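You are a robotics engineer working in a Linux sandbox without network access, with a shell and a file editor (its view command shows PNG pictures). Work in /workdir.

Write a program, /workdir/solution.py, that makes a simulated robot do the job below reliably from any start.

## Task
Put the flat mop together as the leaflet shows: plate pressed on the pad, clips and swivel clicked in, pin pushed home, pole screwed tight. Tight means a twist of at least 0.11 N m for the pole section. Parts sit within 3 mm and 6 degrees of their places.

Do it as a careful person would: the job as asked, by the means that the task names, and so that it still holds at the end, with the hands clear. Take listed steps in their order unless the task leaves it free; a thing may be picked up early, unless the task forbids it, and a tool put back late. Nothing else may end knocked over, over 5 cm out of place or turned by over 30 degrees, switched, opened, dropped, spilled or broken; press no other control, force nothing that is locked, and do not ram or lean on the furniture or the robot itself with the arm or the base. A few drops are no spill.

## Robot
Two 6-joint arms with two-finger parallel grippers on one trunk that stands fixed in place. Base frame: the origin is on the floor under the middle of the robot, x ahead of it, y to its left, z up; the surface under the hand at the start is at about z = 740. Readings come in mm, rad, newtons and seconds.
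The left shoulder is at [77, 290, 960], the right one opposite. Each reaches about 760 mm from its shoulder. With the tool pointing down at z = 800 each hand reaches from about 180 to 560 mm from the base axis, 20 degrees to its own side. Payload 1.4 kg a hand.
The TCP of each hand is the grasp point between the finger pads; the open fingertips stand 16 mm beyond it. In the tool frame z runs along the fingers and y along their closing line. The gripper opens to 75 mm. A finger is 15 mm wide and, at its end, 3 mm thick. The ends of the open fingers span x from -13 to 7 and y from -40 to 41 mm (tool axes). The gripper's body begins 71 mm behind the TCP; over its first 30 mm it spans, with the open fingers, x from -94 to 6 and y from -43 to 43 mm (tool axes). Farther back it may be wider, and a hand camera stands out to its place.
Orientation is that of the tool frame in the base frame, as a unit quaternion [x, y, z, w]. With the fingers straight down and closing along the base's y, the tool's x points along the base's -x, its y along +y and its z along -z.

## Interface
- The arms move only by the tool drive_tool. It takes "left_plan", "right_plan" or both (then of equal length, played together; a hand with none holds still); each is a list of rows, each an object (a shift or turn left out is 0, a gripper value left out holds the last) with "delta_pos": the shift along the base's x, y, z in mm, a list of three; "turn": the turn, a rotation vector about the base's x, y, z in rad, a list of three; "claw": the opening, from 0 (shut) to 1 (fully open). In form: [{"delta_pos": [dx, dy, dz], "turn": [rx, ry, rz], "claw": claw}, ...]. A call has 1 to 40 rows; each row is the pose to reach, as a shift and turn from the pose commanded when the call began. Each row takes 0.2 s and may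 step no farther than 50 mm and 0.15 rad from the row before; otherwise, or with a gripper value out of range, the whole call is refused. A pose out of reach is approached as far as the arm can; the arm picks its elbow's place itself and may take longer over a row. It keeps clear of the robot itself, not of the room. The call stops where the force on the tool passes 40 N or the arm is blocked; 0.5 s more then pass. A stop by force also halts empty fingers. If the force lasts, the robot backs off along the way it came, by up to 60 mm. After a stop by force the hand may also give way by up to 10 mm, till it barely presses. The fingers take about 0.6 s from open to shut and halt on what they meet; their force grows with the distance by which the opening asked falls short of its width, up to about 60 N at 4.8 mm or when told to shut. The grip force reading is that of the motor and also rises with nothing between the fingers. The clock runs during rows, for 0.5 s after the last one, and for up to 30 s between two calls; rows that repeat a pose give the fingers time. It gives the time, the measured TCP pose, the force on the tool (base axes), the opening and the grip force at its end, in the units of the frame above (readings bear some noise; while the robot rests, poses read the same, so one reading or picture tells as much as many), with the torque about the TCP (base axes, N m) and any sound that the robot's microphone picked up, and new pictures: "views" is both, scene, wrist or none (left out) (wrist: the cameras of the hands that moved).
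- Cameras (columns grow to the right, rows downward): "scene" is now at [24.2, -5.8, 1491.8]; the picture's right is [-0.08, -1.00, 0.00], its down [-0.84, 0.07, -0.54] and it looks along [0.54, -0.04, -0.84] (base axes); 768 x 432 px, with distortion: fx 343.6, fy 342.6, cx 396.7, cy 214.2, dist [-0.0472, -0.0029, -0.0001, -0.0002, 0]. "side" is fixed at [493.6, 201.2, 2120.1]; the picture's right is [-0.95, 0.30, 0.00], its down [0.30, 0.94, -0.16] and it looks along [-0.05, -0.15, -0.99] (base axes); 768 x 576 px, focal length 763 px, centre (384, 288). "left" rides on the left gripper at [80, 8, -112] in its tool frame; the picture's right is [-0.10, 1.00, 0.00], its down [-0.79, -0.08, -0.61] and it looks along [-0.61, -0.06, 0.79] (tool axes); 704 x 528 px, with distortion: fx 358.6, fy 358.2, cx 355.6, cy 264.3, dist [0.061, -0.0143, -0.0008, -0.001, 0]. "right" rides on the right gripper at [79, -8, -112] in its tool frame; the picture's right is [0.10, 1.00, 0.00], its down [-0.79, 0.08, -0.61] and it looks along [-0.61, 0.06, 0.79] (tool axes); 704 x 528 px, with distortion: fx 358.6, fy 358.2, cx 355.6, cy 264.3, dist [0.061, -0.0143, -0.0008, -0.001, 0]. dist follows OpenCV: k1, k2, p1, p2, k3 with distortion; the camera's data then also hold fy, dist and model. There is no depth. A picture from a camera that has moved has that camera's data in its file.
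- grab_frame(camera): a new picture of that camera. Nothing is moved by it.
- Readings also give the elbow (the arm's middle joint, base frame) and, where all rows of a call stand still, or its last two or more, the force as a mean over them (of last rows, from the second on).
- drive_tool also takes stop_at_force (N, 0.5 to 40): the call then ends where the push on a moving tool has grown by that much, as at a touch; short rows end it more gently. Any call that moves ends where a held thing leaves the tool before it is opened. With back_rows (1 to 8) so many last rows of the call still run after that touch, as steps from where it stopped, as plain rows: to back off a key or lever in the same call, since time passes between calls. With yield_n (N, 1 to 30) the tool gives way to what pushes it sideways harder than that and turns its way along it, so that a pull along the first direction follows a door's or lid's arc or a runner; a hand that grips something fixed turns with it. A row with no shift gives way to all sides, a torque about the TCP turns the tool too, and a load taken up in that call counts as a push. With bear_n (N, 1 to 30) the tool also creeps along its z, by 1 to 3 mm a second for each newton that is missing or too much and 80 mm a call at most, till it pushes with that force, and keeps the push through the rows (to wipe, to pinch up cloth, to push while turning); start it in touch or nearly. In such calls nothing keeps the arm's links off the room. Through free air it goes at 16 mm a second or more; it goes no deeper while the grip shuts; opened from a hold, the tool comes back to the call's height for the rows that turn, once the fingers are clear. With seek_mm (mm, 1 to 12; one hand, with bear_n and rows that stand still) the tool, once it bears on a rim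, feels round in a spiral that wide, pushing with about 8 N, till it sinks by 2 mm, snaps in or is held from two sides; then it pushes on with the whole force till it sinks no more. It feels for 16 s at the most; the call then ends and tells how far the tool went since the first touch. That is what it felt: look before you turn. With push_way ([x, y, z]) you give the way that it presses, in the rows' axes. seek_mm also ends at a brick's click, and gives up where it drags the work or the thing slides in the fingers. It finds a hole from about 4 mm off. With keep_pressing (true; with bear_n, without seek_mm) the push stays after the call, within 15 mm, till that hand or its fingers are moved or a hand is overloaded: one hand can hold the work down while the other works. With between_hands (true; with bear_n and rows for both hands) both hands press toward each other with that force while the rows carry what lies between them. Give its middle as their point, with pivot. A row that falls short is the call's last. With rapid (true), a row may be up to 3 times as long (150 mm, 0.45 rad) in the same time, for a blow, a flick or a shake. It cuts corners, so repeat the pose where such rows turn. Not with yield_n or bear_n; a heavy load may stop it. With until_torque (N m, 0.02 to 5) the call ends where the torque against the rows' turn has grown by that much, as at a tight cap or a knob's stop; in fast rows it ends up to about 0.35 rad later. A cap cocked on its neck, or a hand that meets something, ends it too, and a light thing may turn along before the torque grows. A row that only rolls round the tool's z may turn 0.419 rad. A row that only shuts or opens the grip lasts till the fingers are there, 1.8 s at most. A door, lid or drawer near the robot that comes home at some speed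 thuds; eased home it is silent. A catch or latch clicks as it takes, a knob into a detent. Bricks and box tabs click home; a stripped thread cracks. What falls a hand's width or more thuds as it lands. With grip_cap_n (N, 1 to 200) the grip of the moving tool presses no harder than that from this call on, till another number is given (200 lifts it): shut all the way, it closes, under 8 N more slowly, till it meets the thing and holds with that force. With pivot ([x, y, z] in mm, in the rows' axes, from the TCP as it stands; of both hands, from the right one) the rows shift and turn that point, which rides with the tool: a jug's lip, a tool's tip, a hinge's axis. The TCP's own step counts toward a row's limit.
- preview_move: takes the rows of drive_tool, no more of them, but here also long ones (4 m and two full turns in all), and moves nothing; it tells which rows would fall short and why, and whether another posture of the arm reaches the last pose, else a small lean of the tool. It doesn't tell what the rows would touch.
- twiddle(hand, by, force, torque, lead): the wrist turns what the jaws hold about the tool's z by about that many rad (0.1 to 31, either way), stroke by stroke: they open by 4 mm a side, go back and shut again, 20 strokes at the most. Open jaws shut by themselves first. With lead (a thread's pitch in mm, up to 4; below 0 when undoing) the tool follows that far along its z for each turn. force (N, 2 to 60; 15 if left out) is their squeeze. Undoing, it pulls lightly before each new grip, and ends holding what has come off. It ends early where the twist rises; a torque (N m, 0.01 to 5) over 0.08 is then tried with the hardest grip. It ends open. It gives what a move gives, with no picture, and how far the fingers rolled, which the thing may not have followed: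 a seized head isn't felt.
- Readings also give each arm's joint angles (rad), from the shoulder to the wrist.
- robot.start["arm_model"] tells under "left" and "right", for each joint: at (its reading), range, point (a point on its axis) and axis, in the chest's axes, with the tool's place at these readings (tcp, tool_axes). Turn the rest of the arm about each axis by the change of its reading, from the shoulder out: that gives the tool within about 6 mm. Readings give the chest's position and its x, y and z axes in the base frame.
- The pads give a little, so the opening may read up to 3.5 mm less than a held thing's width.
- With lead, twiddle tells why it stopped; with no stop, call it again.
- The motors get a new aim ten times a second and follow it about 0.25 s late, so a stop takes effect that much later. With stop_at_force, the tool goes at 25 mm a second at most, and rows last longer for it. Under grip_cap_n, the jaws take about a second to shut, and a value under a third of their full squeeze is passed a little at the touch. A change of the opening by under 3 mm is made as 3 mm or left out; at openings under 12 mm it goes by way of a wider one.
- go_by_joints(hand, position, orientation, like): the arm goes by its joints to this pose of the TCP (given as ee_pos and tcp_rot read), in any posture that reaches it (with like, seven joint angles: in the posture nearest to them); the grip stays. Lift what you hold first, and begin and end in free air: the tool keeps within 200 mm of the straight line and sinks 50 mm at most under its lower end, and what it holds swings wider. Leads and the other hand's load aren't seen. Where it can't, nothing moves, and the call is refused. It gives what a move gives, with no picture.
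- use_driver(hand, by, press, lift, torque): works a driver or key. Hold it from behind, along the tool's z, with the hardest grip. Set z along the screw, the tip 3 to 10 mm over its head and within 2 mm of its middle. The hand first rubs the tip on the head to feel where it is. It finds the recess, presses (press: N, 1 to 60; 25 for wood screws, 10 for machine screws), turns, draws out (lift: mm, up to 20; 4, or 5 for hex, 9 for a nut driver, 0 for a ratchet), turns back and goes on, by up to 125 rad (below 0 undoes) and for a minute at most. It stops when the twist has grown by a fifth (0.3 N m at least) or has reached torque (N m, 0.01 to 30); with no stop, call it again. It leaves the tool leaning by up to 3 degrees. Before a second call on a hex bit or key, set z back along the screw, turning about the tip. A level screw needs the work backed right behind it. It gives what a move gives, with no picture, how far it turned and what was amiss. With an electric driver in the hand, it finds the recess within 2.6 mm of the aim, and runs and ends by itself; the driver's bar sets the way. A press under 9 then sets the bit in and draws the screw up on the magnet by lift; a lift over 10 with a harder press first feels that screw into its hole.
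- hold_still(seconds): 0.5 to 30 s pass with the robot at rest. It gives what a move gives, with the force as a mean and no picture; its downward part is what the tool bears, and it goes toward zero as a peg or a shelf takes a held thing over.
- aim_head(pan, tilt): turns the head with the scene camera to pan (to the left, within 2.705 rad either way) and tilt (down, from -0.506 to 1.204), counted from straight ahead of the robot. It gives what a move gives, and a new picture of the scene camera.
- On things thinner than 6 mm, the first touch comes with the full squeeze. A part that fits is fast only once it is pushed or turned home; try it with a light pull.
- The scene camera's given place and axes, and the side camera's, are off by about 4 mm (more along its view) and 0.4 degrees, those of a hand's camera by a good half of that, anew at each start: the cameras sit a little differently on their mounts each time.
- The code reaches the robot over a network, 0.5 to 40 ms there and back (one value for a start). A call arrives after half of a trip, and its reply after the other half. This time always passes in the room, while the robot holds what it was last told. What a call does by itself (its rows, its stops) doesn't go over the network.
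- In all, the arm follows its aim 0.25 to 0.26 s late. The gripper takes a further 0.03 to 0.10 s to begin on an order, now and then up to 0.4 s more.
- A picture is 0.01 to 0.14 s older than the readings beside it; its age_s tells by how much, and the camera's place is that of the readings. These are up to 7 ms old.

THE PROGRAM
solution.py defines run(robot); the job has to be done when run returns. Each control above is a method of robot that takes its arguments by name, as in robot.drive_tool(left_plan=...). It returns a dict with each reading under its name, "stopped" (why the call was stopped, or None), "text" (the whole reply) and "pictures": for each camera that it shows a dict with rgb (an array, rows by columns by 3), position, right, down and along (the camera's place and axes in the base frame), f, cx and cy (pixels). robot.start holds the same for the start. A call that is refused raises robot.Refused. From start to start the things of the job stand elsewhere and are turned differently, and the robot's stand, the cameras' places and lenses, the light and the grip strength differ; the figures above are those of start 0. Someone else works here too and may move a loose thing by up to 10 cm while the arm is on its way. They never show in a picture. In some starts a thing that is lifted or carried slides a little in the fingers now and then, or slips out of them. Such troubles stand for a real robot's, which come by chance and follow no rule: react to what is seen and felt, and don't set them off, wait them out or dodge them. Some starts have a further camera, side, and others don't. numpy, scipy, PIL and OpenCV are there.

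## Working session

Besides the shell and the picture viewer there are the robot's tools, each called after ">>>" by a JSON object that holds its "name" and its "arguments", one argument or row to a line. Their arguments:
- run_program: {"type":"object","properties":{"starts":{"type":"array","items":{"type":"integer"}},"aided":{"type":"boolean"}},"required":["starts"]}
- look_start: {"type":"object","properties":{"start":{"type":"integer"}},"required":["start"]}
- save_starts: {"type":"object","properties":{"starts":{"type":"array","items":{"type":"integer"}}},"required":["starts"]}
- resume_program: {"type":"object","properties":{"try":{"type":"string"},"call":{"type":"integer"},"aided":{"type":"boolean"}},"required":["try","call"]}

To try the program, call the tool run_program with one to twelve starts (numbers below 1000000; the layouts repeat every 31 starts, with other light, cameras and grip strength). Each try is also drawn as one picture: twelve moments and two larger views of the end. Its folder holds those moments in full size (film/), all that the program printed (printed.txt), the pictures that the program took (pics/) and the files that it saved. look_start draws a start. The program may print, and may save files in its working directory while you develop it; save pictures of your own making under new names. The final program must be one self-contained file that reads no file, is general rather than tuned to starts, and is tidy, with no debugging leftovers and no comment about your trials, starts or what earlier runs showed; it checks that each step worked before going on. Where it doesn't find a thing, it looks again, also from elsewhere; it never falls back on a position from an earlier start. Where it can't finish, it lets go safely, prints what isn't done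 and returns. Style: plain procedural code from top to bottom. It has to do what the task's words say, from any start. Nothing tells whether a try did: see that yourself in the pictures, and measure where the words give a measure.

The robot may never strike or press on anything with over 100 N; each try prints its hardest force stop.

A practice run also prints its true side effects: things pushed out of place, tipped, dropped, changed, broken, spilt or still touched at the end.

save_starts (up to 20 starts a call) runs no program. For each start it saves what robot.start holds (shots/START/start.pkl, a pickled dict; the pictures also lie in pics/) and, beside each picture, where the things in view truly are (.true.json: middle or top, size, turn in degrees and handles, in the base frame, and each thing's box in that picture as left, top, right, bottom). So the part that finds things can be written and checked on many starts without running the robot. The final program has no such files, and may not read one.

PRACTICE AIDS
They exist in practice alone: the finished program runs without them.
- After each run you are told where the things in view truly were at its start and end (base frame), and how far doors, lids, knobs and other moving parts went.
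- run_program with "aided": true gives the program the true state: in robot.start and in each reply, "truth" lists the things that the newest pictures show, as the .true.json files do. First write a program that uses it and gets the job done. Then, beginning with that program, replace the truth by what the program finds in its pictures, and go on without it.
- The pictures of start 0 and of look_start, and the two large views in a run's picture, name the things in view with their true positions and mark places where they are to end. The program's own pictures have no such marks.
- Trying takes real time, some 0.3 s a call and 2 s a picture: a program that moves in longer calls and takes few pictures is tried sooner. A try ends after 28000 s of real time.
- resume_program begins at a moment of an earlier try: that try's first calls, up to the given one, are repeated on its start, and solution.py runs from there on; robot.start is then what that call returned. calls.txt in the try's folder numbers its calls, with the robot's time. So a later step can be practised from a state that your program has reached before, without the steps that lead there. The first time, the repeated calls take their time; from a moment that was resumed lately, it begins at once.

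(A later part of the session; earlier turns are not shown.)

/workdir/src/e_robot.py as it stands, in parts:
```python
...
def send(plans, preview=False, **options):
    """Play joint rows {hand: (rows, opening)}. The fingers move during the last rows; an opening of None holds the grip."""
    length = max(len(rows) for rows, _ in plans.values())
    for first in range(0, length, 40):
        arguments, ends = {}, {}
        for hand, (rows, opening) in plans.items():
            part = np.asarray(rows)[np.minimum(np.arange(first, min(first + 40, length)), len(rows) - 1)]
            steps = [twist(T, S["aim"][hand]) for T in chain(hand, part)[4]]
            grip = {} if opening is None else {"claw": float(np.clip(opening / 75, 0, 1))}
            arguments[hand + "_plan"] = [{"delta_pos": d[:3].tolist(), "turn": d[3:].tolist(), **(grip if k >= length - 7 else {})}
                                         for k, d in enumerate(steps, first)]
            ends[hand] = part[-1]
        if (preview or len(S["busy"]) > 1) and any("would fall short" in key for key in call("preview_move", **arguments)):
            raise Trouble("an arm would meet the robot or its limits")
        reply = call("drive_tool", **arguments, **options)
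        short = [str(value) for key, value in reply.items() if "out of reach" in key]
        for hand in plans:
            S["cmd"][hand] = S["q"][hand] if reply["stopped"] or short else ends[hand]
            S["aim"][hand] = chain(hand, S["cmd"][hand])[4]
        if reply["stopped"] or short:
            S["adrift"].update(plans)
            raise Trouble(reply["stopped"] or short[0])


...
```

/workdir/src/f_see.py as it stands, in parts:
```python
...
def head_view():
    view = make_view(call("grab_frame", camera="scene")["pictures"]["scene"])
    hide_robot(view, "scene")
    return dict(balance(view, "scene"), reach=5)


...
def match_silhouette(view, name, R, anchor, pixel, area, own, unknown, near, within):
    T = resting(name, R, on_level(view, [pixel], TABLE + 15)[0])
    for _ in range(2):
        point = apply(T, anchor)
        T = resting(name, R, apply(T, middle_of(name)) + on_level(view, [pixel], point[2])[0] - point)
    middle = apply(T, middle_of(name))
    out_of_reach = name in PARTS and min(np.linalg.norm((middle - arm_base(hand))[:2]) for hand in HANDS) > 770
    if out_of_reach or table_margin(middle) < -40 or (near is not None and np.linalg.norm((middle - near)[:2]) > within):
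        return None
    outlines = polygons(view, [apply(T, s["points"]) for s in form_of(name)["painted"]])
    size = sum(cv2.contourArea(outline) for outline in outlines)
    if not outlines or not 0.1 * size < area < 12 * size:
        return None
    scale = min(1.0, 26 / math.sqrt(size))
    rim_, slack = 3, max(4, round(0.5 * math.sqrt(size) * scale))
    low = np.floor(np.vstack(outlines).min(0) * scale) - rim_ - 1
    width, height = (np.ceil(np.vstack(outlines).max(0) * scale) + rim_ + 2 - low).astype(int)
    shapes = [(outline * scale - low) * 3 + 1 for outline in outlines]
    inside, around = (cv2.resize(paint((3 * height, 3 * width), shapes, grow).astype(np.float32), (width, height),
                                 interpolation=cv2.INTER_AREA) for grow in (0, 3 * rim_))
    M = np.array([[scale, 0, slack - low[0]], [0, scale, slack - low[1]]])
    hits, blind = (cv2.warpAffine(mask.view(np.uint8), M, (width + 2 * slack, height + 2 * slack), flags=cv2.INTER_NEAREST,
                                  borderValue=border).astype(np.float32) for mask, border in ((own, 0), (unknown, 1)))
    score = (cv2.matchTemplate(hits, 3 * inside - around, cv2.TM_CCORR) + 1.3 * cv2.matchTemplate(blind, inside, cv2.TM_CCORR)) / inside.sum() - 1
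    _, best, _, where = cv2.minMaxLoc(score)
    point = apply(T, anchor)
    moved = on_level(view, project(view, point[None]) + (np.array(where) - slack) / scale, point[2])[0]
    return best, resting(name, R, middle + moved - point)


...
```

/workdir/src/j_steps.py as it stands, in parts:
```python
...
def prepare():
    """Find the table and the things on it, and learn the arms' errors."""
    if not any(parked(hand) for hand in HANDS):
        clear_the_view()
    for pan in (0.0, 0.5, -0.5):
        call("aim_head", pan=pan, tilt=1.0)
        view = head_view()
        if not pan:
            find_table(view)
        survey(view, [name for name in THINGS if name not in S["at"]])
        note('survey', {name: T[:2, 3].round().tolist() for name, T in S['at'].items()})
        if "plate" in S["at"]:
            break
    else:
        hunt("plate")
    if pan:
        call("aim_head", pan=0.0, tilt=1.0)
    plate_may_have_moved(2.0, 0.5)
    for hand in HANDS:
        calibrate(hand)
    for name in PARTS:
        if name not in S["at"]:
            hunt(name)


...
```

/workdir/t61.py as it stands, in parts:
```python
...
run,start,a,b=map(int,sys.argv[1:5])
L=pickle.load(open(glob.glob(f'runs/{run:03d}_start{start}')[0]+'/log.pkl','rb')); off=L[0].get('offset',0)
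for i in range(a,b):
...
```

>>> {"name": "run_program", "arguments": {
  "starts": [415,416,417,418,419,420,421,422,423,424,425,426]
}}

```text
start 415: the program ran to its end; ended at 1241 s after 774 calls; force stops 0; side effects: none; picture: runs/050_start415/film.png
truly, at the start (base frame, mm): mop pad middle [452.0, 75.0, 744.0], turned -95.0 degrees; mop plate middle [289.0, -3.0, 752.0], turned -87.0 degrees; pole socket middle [346.0, -9.0, 763.0], turned -97.0 degrees; hinge pin middle [327.0, -307.0, 748.0], turned -143.0 degrees; end clip middle [348.0, 321.0, 751.0], turned 68.0 degrees; end clip middle [497.0, 477.0, 751.0], turned 103.0 degrees; swivel fork middle [459.0, 321.0, 753.0], turned -173.0 degrees; pole section middle [510.0, -300.0, 885.0], turned -89.0 degrees; mop parts holder middle [510.0, -260.0, 758.0], turned -89.0 degrees
truly, at the end (base frame, mm): mop pad middle [398.0, -1.0, 744.0], turned -157.0 degrees; mop plate middle [397.0, 0.0, 761.0], turned -157.0 degrees; pole socket middle [397.0, 0.0, 819.0], turned -159.0 degrees; hinge pin middle [400.0, -8.0, 791.0], turned -159.0 degrees; end clip middle [521.0, 52.0, 764.0], turned 23.0 degrees; end clip middle [272.0, -52.0, 764.0], turned 23.0 degrees; swivel fork middle [397.0, 0.0, 778.0], turned -157.0 degrees; pole section middle [397.0, 0.0, 968.0], turned -18.0 degrees
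The mop is put together.

start 416: the program ran to its end; ended at 1077 s after 716 calls; force stops 0; side effects: none; picture: runs/050_start416/film.png
truly, at the start (base frame, mm): mop pad middle [401.0, -52.0, 744.0], turned -90.0 degrees; mop plate middle [245.0, -15.0, 752.0], turned 78.0 degrees; pole socket middle [337.0, -328.0, 782.0], turned 21.0 degrees; hinge pin middle [314.0, -385.0, 748.0], turned 109.0 degrees; end clip middle [257.0, 278.0, 751.0], turned 169.0 degrees; end clip middle [443.0, 195.0, 751.0], turned -16.0 degrees; swivel fork middle [401.0, 316.0, 753.0], turned -98.0 degrees; pole section middle [442.0, -468.0, 885.0], turned -94.0 degrees; mop parts holder middle [444.0, -428.0, 758.0], turned -94.0 degrees; mop leaflet middle [700.0, -204.0, 873.0], turned -81.0 degrees
truly, at the end (base frame, mm): mop pad middle [373.0, 16.0, 744.0], turned -165.0 degrees; mop plate middle [372.0, 17.0, 761.0], turned 15.0 degrees; pole socket middle [373.0, 17.0, 819.0], turned -168.0 degrees; hinge pin middle [375.0, 8.0, 791.0], turned 13.0 degrees; end clip middle [503.0, 51.0, 764.0], turned -165.0 degrees; end clip middle [242.0, -17.0, 764.0], turned -166.0 degrees; swivel fork middle [372.0, 17.0, 778.0], turned -166.0 degrees; pole section middle [373.0, 17.0, 968.0], turned 37.0 degrees
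The mop is put together.

start 417: the program ran to its end; ended at 1124 s after 511 calls; force stops 0; side effects: fm clip0 is still touched; picture: runs/050_start417/film.png
truly, at the start (base frame, mm): mop pad middle [419.0, -19.0, 744.0], turned -98.0 degrees; mop plate middle [266.0, -88.0, 752.0], turned -88.0 degrees; pole socket middle [303.0, -349.0, 782.0], turned 145.0 degrees; hinge pin middle [541.0, -473.0, 748.0], turned 7.0 degrees; end clip middle [184.0, -76.0, 751.0], turned 3.0 degrees; end clip middle [339.0, 324.0, 751.0], turned 165.0 degrees; swivel fork middle [256.0, 138.0, 753.0], turned 60.0 degrees; pole section middle [389.0, -356.0, 885.0], turned -110.0 degrees; mop parts holder middle [403.0, -318.0, 758.0], turned -110.0 degrees; mop leaflet middle [662.0, -23.0, 873.0], turned -79.0 degrees
truly, at the end (base frame, mm): mop pad middle [368.0, 75.0, 744.0], turned -120.0 degrees; mop plate middle [368.0, 74.0, 761.0], turned -120.0 degrees; pole socket middle [303.0, -349.0, 782.0], turned 145.0 degrees; hinge pin middle [541.0, -473.0, 748.0], turned 7.0 degrees; end clip middle [180.0, -72.0, 759.0], turned 3.0 degrees; end clip middle [436.0, 191.0, 764.0], turned 60.0 degrees; swivel fork middle [256.0, 138.0, 753.0], turned 60.0 degrees; pole section middle [389.0, -356.0, 885.0], turned -110.0 degrees; mop parts holder middle [403.0, -318.0, 758.0], turned -110.0 degrees
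The hands aren't clear yet: row 1 (row 1: the arm would meet the robot's body; short by 11.0 mm and 0.0 rad)
The hands aren't clear yet: row 1 (row 1: the arm would meet the robot's body; short by 11.0 mm and 0.0 rad)
The hands aren't clear yet: row 1 (row 1: the arm would meet the robot's body; short by 11.0 mm and 0.0 rad)
Not done: second clip clicked in, fork clicked in, socket set in the fork, pin pushed home, pole stood in the socket, pole screwed tight. Last trouble: row 1 (row 1: the arm would meet the robot's body; short by 11.0 mm and 0.0 rad).

start 418: the program ran to its end; ended at 1154 s after 764 calls; force stops 1, the hardest at 40 N; side effects: none; picture: runs/050_start418/film.png
truly, at the start (base frame, mm): mop pad middle [476.0, -134.0, 744.0], turned -94.0 degrees; mop plate middle [326.0, -98.0, 752.0], turned -91.0 degrees; pole socket middle [545.0, -496.0, 782.0], turned 48.0 degrees; hinge pin middle [316.0, -485.0, 748.0], turned -168.0 degrees; end clip middle [367.0, 319.0, 751.0], turned 57.0 degrees; end clip middle [630.0, 106.0, 751.0], turned -68.0 degrees; swivel fork middle [387.0, 184.0, 753.0], turned 71.0 degrees; pole section middle [477.0, -453.0, 885.0], turned -89.0 degrees; mop parts holder middle [476.0, -413.0, 758.0], turned -89.0 degrees
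truly, at the end (base frame, mm): mop pad middle [391.0, 30.0, 744.0], turned -160.0 degrees; mop plate middle [391.0, 30.0, 761.0], turned -160.0 degrees; pole socket middle [391.0, 30.0, 819.0], turned -161.0 degrees; hinge pin middle [394.0, 21.0, 791.0], turned 20.0 degrees; end clip middle [265.0, -17.0, 764.0], turned 21.0 degrees; end clip middle [518.0, 77.0, 764.0], turned -160.0 degrees; swivel fork middle [391.0, 30.0, 778.0], turned -159.0 degrees; pole section middle [391.0, 30.0, 968.0], turned 17.0 degrees
The mop is put together.

start 419: the program ran to its end; ended at 1143 s after 748 calls; force stops 0; side effects: none; picture: runs/050_start419/film.png
truly, at the start (base frame, mm): mop pad middle [516.0, 49.0, 744.0], turned 91.0 degrees; mop plate middle [373.0, 33.0, 752.0], turned -85.0 degrees; pole socket middle [602.0, -177.0, 782.0], turned 37.0 degrees; hinge pin middle [519.0, -392.0, 748.0], turned -94.0 degrees; end clip middle [568.0, 334.0, 751.0], turned -132.0 degrees; end clip middle [470.0, 317.0, 751.0], turned 2.0 degrees; swivel fork middle [462.0, 447.0, 753.0], turned -77.0 degrees; pole section middle [493.0, -304.0, 885.0], turned -75.0 degrees; mop parts holder middle [483.0, -266.0, 758.0], turned -75.0 degrees
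truly, at the end (base frame, mm): mop pad middle [440.0, 9.0, 744.0], turned 21.0 degrees; mop plate middle [438.0, 11.0, 761.0], turned -159.0 degrees; pole socket middle [438.0, 11.0, 819.0], turned 19.0 degrees; hinge pin middle [441.0, 2.0, 791.0], turned 20.0 degrees; end clip middle [564.0, 60.0, 764.0], turned -158.0 degrees; end clip middle [312.0, -38.0, 764.0], turned -159.0 degrees; swivel fork middle [438.0, 11.0, 778.0], turned -159.0 degrees; pole section middle [438.0, 11.0, 968.0], turned 43.0 degrees
The mop is put together.

start 420: the program ran to its end; ended at 1384 s after 905 calls; force stops 0; side effects: none; picture: runs/050_start420/film.png
truly, at the start (base frame, mm): mop pad middle [538.0, -150.0, 744.0], turned 78.0 degrees; mop plate middle [340.0, -124.0, 752.0], turned -90.0 degrees; pole socket middle [568.0, -244.0, 791.0], turned -28.0 degrees; hinge pin middle [403.0, -373.0, 748.0], turned 170.0 degrees; end clip middle [509.0, 234.0, 751.0], turned 158.0 degrees; end clip middle [408.0, 92.0, 751.0], turned -18.0 degrees; swivel fork middle [489.0, 124.0, 753.0], turned 41.0 degrees; pole section middle [591.0, -480.0, 885.0], turned -116.0 degrees; mop parts holder middle [608.0, -444.0, 758.0], turned -116.0 degrees; mop leaflet middle [760.0, -46.0, 873.0], turned -94.0 degrees
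truly, at the end (base frame, mm): mop pad middle [441.0, -51.0, 744.0], turned 22.0 degrees; mop plate middle [440.0, -51.0, 761.0], turned -158.0 degrees; pole socket middle [440.0, -51.0, 819.0], turned 20.0 degrees; hinge pin middle [443.0, -59.0, 791.0], turned 21.0 degrees; end clip middle [565.0, 0.0, 764.0], turned -158.0 degrees; end clip middle [315.0, -101.0, 764.0], turned -158.0 degrees; swivel fork middle [440.0, -51.0, 778.0], turned 22.0 degrees; pole section middle [440.0, -51.0, 968.0], turned -4.0 degrees
The mop is put together.

start 421: the program ran to its end; ended at 2064 s after 1278 calls; force stops 0; side effects: none; picture: runs/050_start421/film.png
truly, at the start (base frame, mm): mop pad middle [447.0, -55.0, 744.0], turned -91.0 degrees; mop plate middle [259.0, 154.0, 752.0], turned 81.0 degrees; pole socket middle [233.0, -343.0, 782.0], turned 51.0 degrees; hinge pin middle [200.0, -183.0, 748.0], turned -161.0 degrees; end clip middle [389.0, 372.0, 751.0], turned -46.0 degrees; end clip middle [556.0, 155.0, 751.0], turned -11.0 degrees; swivel fork middle [394.0, 174.0, 753.0], turned 82.0 degrees; pole section middle [498.0, -380.0, 885.0], turned -118.0 degrees; mop parts holder middle [517.0, -345.0, 758.0], turned -118.0 degrees; mop leaflet middle [723.0, -24.0, 873.0], turned -87.0 degrees
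truly, at the end (base frame, mm): mop pad middle [407.0, 22.0, 744.0], turned -160.0 degrees; mop plate middle [402.0, 15.0, 761.0], turned 21.0 degrees; pole socket middle [402.0, 15.0, 819.0], turned 19.0 degrees; hinge pin middle [405.0, 6.0, 791.0], turned 19.0 degrees; end clip middle [276.0, -33.0, 764.0], turned 21.0 degrees; end clip middle [529.0, 62.0, 764.0], turned -159.0 degrees; swivel fork middle [402.0, 15.0, 778.0], turned 20.0 degrees; pole section middle [402.0, 15.0, 968.0], turned -9.0 degrees
The mop is put together.

start 422: the program ran to its end; ended at 1133 s after 735 calls; force stops 0; side effects: none; picture: runs/050_start422/film.png
truly, at the start (base frame, mm): mop pad middle [418.0, 34.0, 744.0], turned -91.0 degrees; mop plate middle [283.0, -30.0, 752.0], turned -93.0 degrees; pole socket middle [439.0, 29.0, 791.0], turned 177.0 degrees; hinge pin middle [320.0, -246.0, 748.0], turned 111.0 degrees; end clip middle [534.0, 0.0, 751.0], turned -82.0 degrees; end clip middle [263.0, 430.0, 751.0], turned -130.0 degrees; swivel fork middle [423.0, 343.0, 753.0], turned -13.0 degrees; pole section middle [488.0, -355.0, 885.0], turned -108.0 degrees; mop parts holder middle [501.0, -317.0, 758.0], turned -108.0 degrees; mop leaflet middle [722.0, 30.0, 873.0], turned -88.0 degrees
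truly, at the end (base frame, mm): mop pad middle [388.0, 2.0, 744.0], turned -163.0 degrees; mop plate middle [388.0, 4.0, 761.0], turned -163.0 degrees; pole socket middle [388.0, 4.0, 819.0], turned -165.0 degrees; hinge pin middle [390.0, -4.0, 791.0], turned 16.0 degrees; end clip middle [259.0, -35.0, 764.0], turned -163.0 degrees; end clip middle [517.0, 44.0, 764.0], turned -164.0 degrees; swivel fork middle [388.0, 4.0, 778.0], turned 17.0 degrees; pole section middle [388.0, 4.0, 968.0], turned -2.0 degrees
The mop is put together.

start 423: the program ran to its end; ended at 1135 s after 758 calls; force stops 0; side effects: none; picture: runs/050_start423/film.png
truly, at the start (base frame, mm): mop pad middle [489.0, -146.0, 744.0], turned -84.0 degrees; mop plate middle [340.0, -106.0, 752.0], turned -91.0 degrees; pole socket middle [443.0, -493.0, 782.0], turned 28.0 degrees; hinge pin middle [409.0, -426.0, 748.0], turned -151.0 degrees; end clip middle [523.0, 94.0, 751.0], turned 154.0 degrees; end clip middle [698.0, 159.0, 751.0], turned 89.0 degrees; swivel fork middle [593.0, 102.0, 753.0], turned -17.0 degrees; pole section middle [603.0, -469.0, 885.0], turned -76.0 degrees; mop parts holder middle [593.0, -431.0, 758.0], turned -76.0 degrees
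truly, at the end (base frame, mm): mop pad middle [434.0, -66.0, 744.0], turned -163.0 degrees; mop plate middle [434.0, -65.0, 761.0], turned -163.0 degrees; pole socket middle [434.0, -65.0, 819.0], turned -164.0 degrees; hinge pin middle [436.0, -74.0, 791.0], turned 16.0 degrees; end clip middle [305.0, -105.0, 764.0], turned -163.0 degrees; end clip middle [563.0, -26.0, 764.0], turned 17.0 degrees; swivel fork middle [434.0, -65.0, 778.0], turned -163.0 degrees; pole section middle [434.0, -66.0, 968.0], turned 29.0 degrees
The mop is put together.

start 424: the program ran to its end; ended at 2291 s after 1095 calls; force stops 0; side effects: none; picture: runs/050_start424/film.png
truly, at the start (base frame, mm): mop pad middle [478.0, -74.0, 744.0], turned -91.0 degrees; mop plate middle [324.0, 6.0, 752.0], turned -87.0 degrees; pole socket middle [397.0, -360.0, 782.0], turned -36.0 degrees; hinge pin middle [313.0, -361.0, 748.0], turned -118.0 degrees; end clip middle [449.0, 140.0, 751.0], turned 103.0 degrees; end clip middle [304.0, 349.0, 751.0], turned -71.0 degrees; swivel fork middle [553.0, 162.0, 753.0], turned -157.0 degrees; pole section middle [525.0, -404.0, 885.0], turned -76.0 degrees; mop parts holder middle [515.0, -365.0, 758.0], turned -76.0 degrees
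truly, at the end (base frame, mm): mop pad middle [389.0, 73.0, 744.0], turned 20.0 degrees; mop plate middle [390.0, 72.0, 761.0], turned 20.0 degrees; pole socket middle [361.0, 365.0, 754.0], turned -175.0 degrees; hinge pin middle [387.0, 80.0, 791.0], turned -161.0 degrees; end clip middle [517.0, 117.0, 764.0], turned -160.0 degrees; end clip middle [263.0, 26.0, 764.0], turned 20.0 degrees; swivel fork middle [390.0, 72.0, 778.0], turned 20.0 degrees; pole section middle [461.0, -269.0, 754.0], turned -93.0 degrees
Not done: pole stood in the socket, pole screwed tight. Last trouble: the pole can't be taken as it lies.

start 425: the program ran to its end; ended at 1153 s after 769 calls; force stops 0; side effects: none; picture: runs/050_start425/film.png
truly, at the start (base frame, mm): mop pad middle [586.0, -11.0, 744.0], turned -91.0 degrees; mop plate middle [412.0, -39.0, 752.0], turned -83.0 degrees; pole socket middle [422.0, -359.0, 782.0], turned -117.0 degrees; hinge pin middle [379.0, -284.0, 748.0], turned 172.0 degrees; end clip middle [388.0, 227.0, 751.0], turned -32.0 degrees; end clip middle [482.0, 341.0, 751.0], turned -177.0 degrees; swivel fork middle [517.0, 254.0, 753.0], turned 36.0 degrees; pole section middle [660.0, -393.0, 885.0], turned -111.0 degrees
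truly, at the end (base frame, mm): mop pad middle [467.0, 21.0, 744.0], turned -163.0 degrees; mop plate middle [469.0, 21.0, 761.0], turned -164.0 degrees; pole socket middle [469.0, 21.0, 819.0], turned 15.0 degrees; hinge pin middle [471.0, 13.0, 791.0], turned 16.0 degrees; end clip middle [598.0, 59.0, 764.0], turned -165.0 degrees; end clip middle [339.0, -16.0, 764.0], turned -164.0 degrees; swivel fork middle [469.0, 21.0, 778.0], turned 17.0 degrees; pole section middle [469.0, 21.0, 968.0], turned -25.0 degrees
The mop is put together.

start 426: the program ran to its end; ended at 1105 s after 742 calls; force stops 0; side effects: none; picture: runs/050_start426/film.png
truly, at the start (base frame, mm): mop pad middle [415.0, 20.0, 744.0], turned -90.0 degrees; mop plate middle [219.0, 121.0, 752.0], turned -86.0 degrees; pole socket middle [512.0, -67.0, 782.0], turned -19.0 degrees; hinge pin middle [254.0, -94.0, 748.0], turned 39.0 degrees; end clip middle [300.0, 336.0, 751.0], turned 55.0 degrees; end clip middle [352.0, 238.0, 751.0], turned 121.0 degrees; swivel fork middle [393.0, 343.0, 753.0], turned 27.0 degrees; pole section middle [412.0, -296.0, 885.0], turned -63.0 degrees; mop parts holder middle [394.0, -260.0, 758.0], turned -63.0 degrees
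truly, at the end (base frame, mm): mop pad middle [374.0, 72.0, 744.0], turned -160.0 degrees; mop plate middle [373.0, 73.0, 761.0], turned -160.0 degrees; pole socket middle [373.0, 73.0, 819.0], turned 20.0 degrees; hinge pin middle [376.0, 64.0, 791.0], turned 20.0 degrees; end clip middle [500.0, 120.0, 764.0], turned 20.0 degrees; end clip middle [246.0, 26.0, 764.0], turned 20.0 degrees; swivel fork middle [373.0, 73.0, 778.0], turned 20.0 degrees; pole section middle [373.0, 73.0, 968.0], turned 2.0 degrees
The mop is put together.
```

```bash
cd /workdir && cmp solution.py final_v2.py && echo same; python3 - <<'EOF'
import cv2, numpy as np
ims=[cv2.imread(f'runs/050_start{s}/film.png')[:600] for s in (417,421,424)]
cv2.imwrite('v/a.png', np.vstack(ims))
EOF
```

```text
same
```

View /workdir/v/a.png

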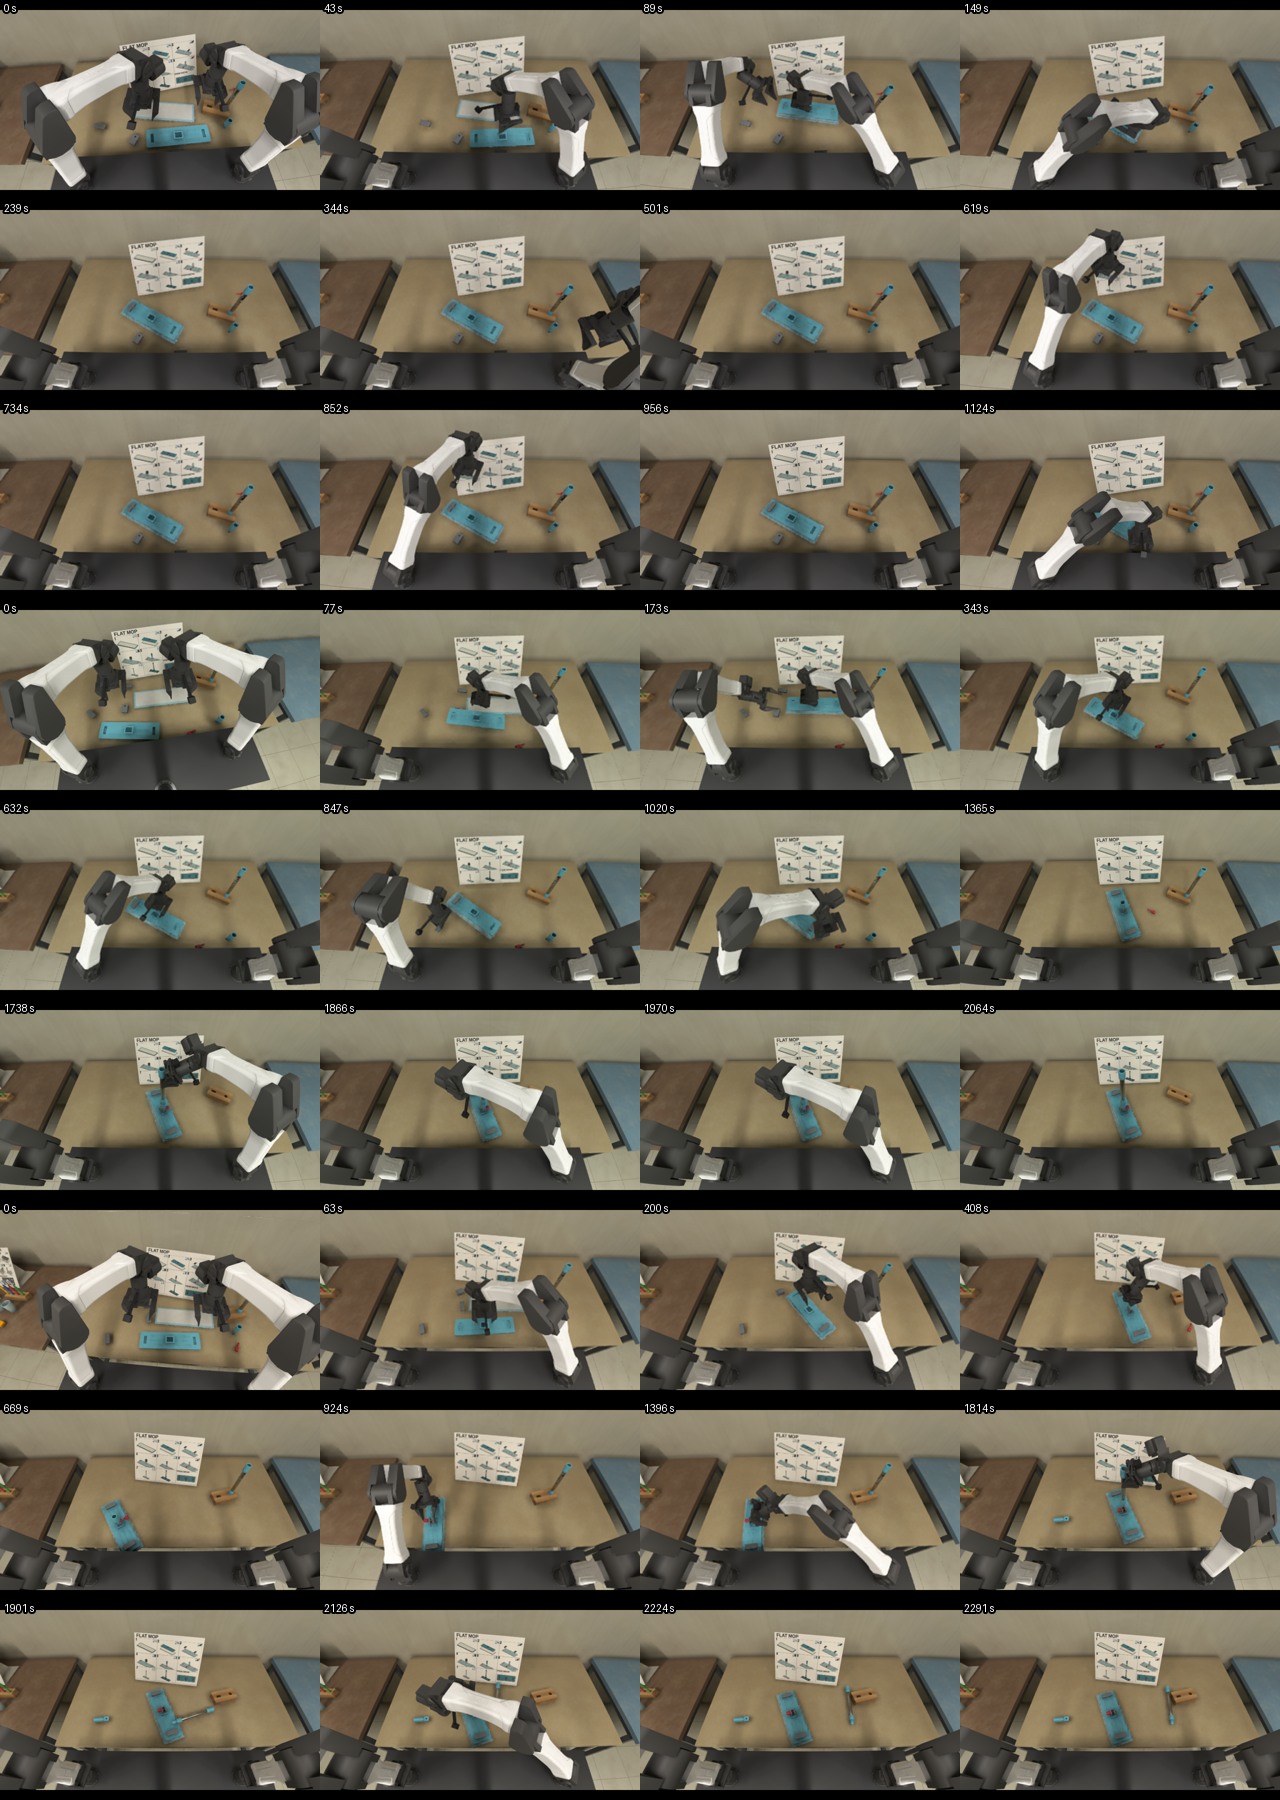

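```bash
cd /workdir && cat > sheet.py <<'EOF'
import sys,glob,json,os,cv2,numpy as np
# sheet.py RUN START T0 T1 [max] : pictures taken between two robot times
run,start,t0,t1=int(sys.argv[1]),sys.argv[2],float(sys.argv[3]),float(sys.argv[4]); most=int(sys.argv[5]) if len(sys.argv)>5 else 20
d=f'runs/{run:03d}_start{start}'
calls=[l.split() for l in open(d+'/calls.txt') if l[0].isdigit()]
grabs=[(c[0],float(c[1])) for c in calls if c[3] in('grab_frame','aim_head')]
files=sorted((f for f in glob.glob(d+'/pics/*.png') if not os.path.basename(f).startswith('000')),key=lambda f:int(os.path.basename(f).split('_')[0]))
print(len(grabs),len(files))
sel=[(f,g) for f,g in zip(files,grabs) if t0<=g[1]<=t1]; print(len(sel),'in range')
sel=[sel[k] for k in sorted(set(np.linspace(0,len(sel)-1,min(most,len(sel))).round().astype(int)))]
ims=[cv2.putText(cv2.resize(cv2.imread(f),(320,240)),f'{os.path.basename(f)[:-4]} c{g[0]} {g[1]:.0f}s',(4,16),0,.5,(0,255,255),2) for f,g in sel]
while len(ims)%4: ims.append(ims[0]*0)
cv2.imwrite('v/a.png',np.vstack([np.hstack(ims[k:k+4]) for k in range(0,len(ims),4)]))
EOF
python3 sheet.py 50 424 500 760 24
```

```text
350 350
59 in range
```

View /workdir/v/a.png

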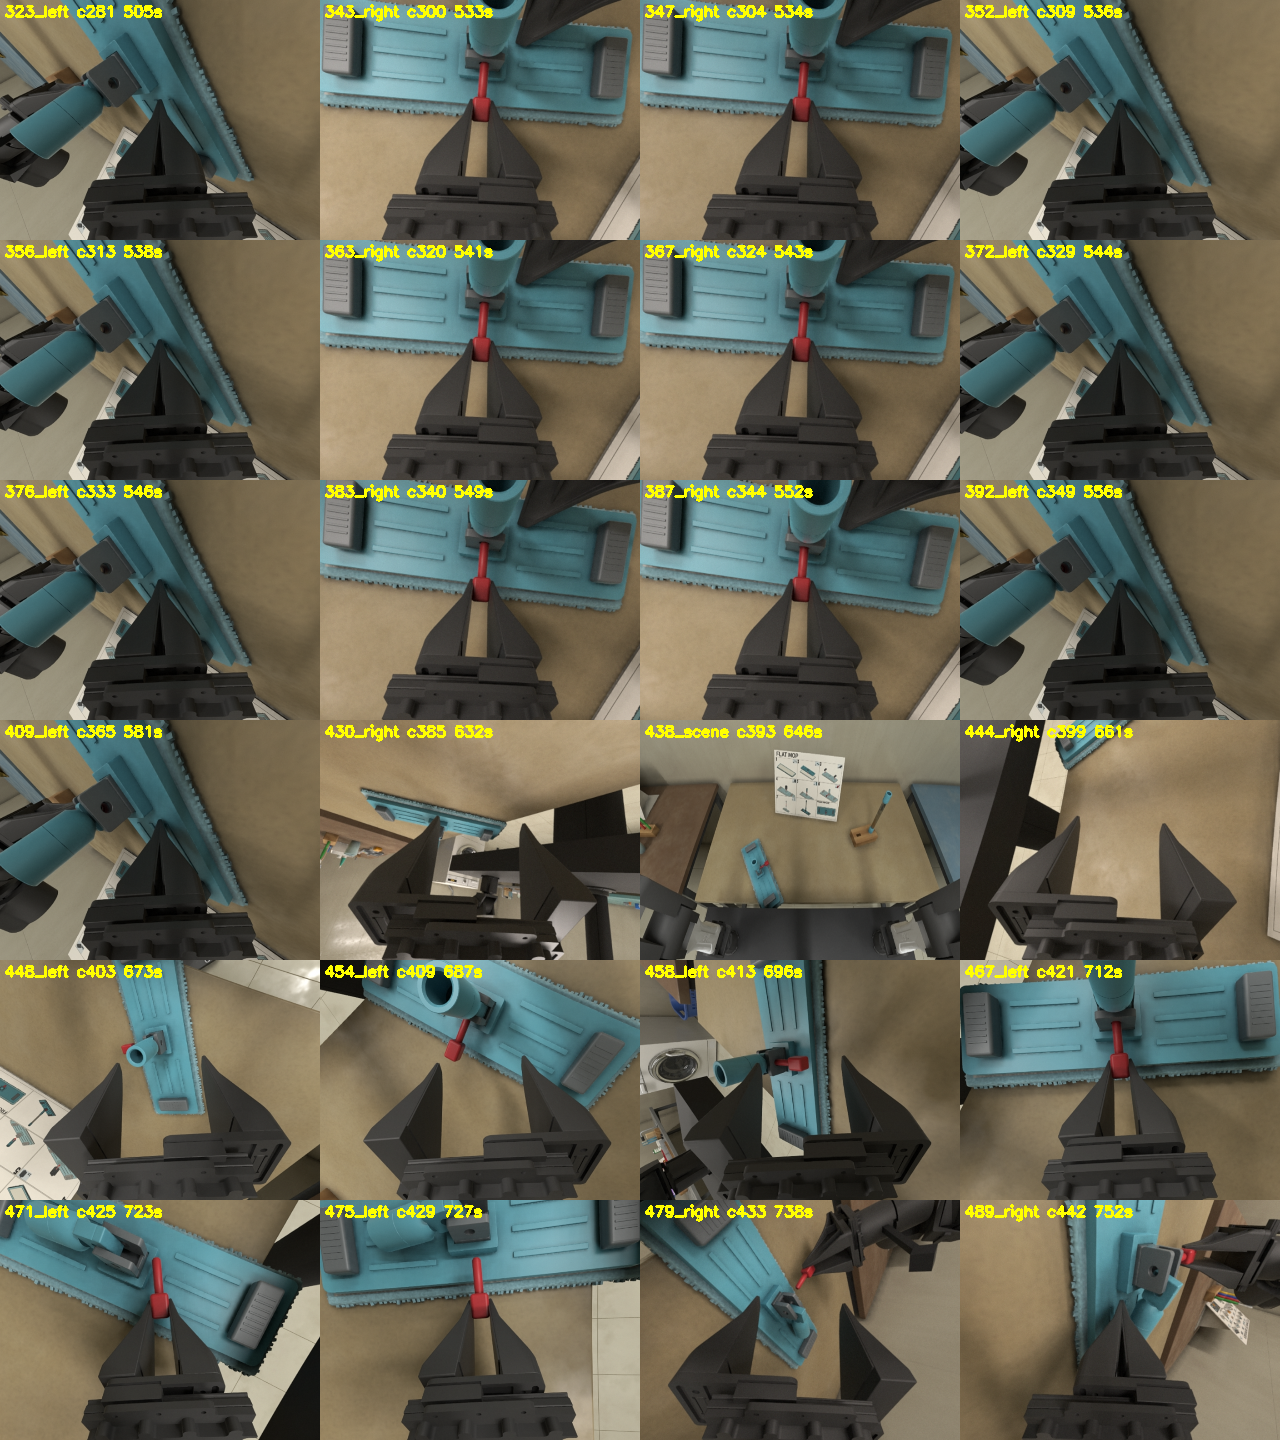

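```bash
cd /workdir && awk '$1>=350 && $1<=386 {printf "%s %s %s; ", $1,$2,$4}' runs/050_start424/calls.txt | sed 's/drive_tool/D/g; s/preview_move/P/g; s/grab_frame/G/g'; echo; python3 sheet.py 50 424 557 640 8 && cp v/a.png v/b.png; python3 sheet.py 50 421 190 860 24
```

```text
350 556.4 P; 351 559.9 D; 352 559.9 P; 353 563.6 D; 354 563.7 P; 355 567.4 D; 356 567.4 P; 357 571.1 D; 358 571.1 P; 359 574.9 D; 360 574.9 P; 361 578.6 D; 362 578.6 P; 363 580.9 D; 364 580.9 G; 365 581.0 G; 366 581.3 P; 367 583.0 D; 368 584.1 D; 369 585.6 D; 370 585.7 P; 371 586.8 D; 372 588.3 D; 373 593.8 D; 374 600.7 D; 375 603.8 D; 376 605.1 D; 377 607.0 D; 378 608.3 D; 379 610.0 D; 380 618.6 D; 381 618.7 G; 382 625.0 D; 383 625.0 G; 384 631.6 D; 385 631.6 G; 386 636.4 D; 
350 350
6 in range
327 327
137 in range
```

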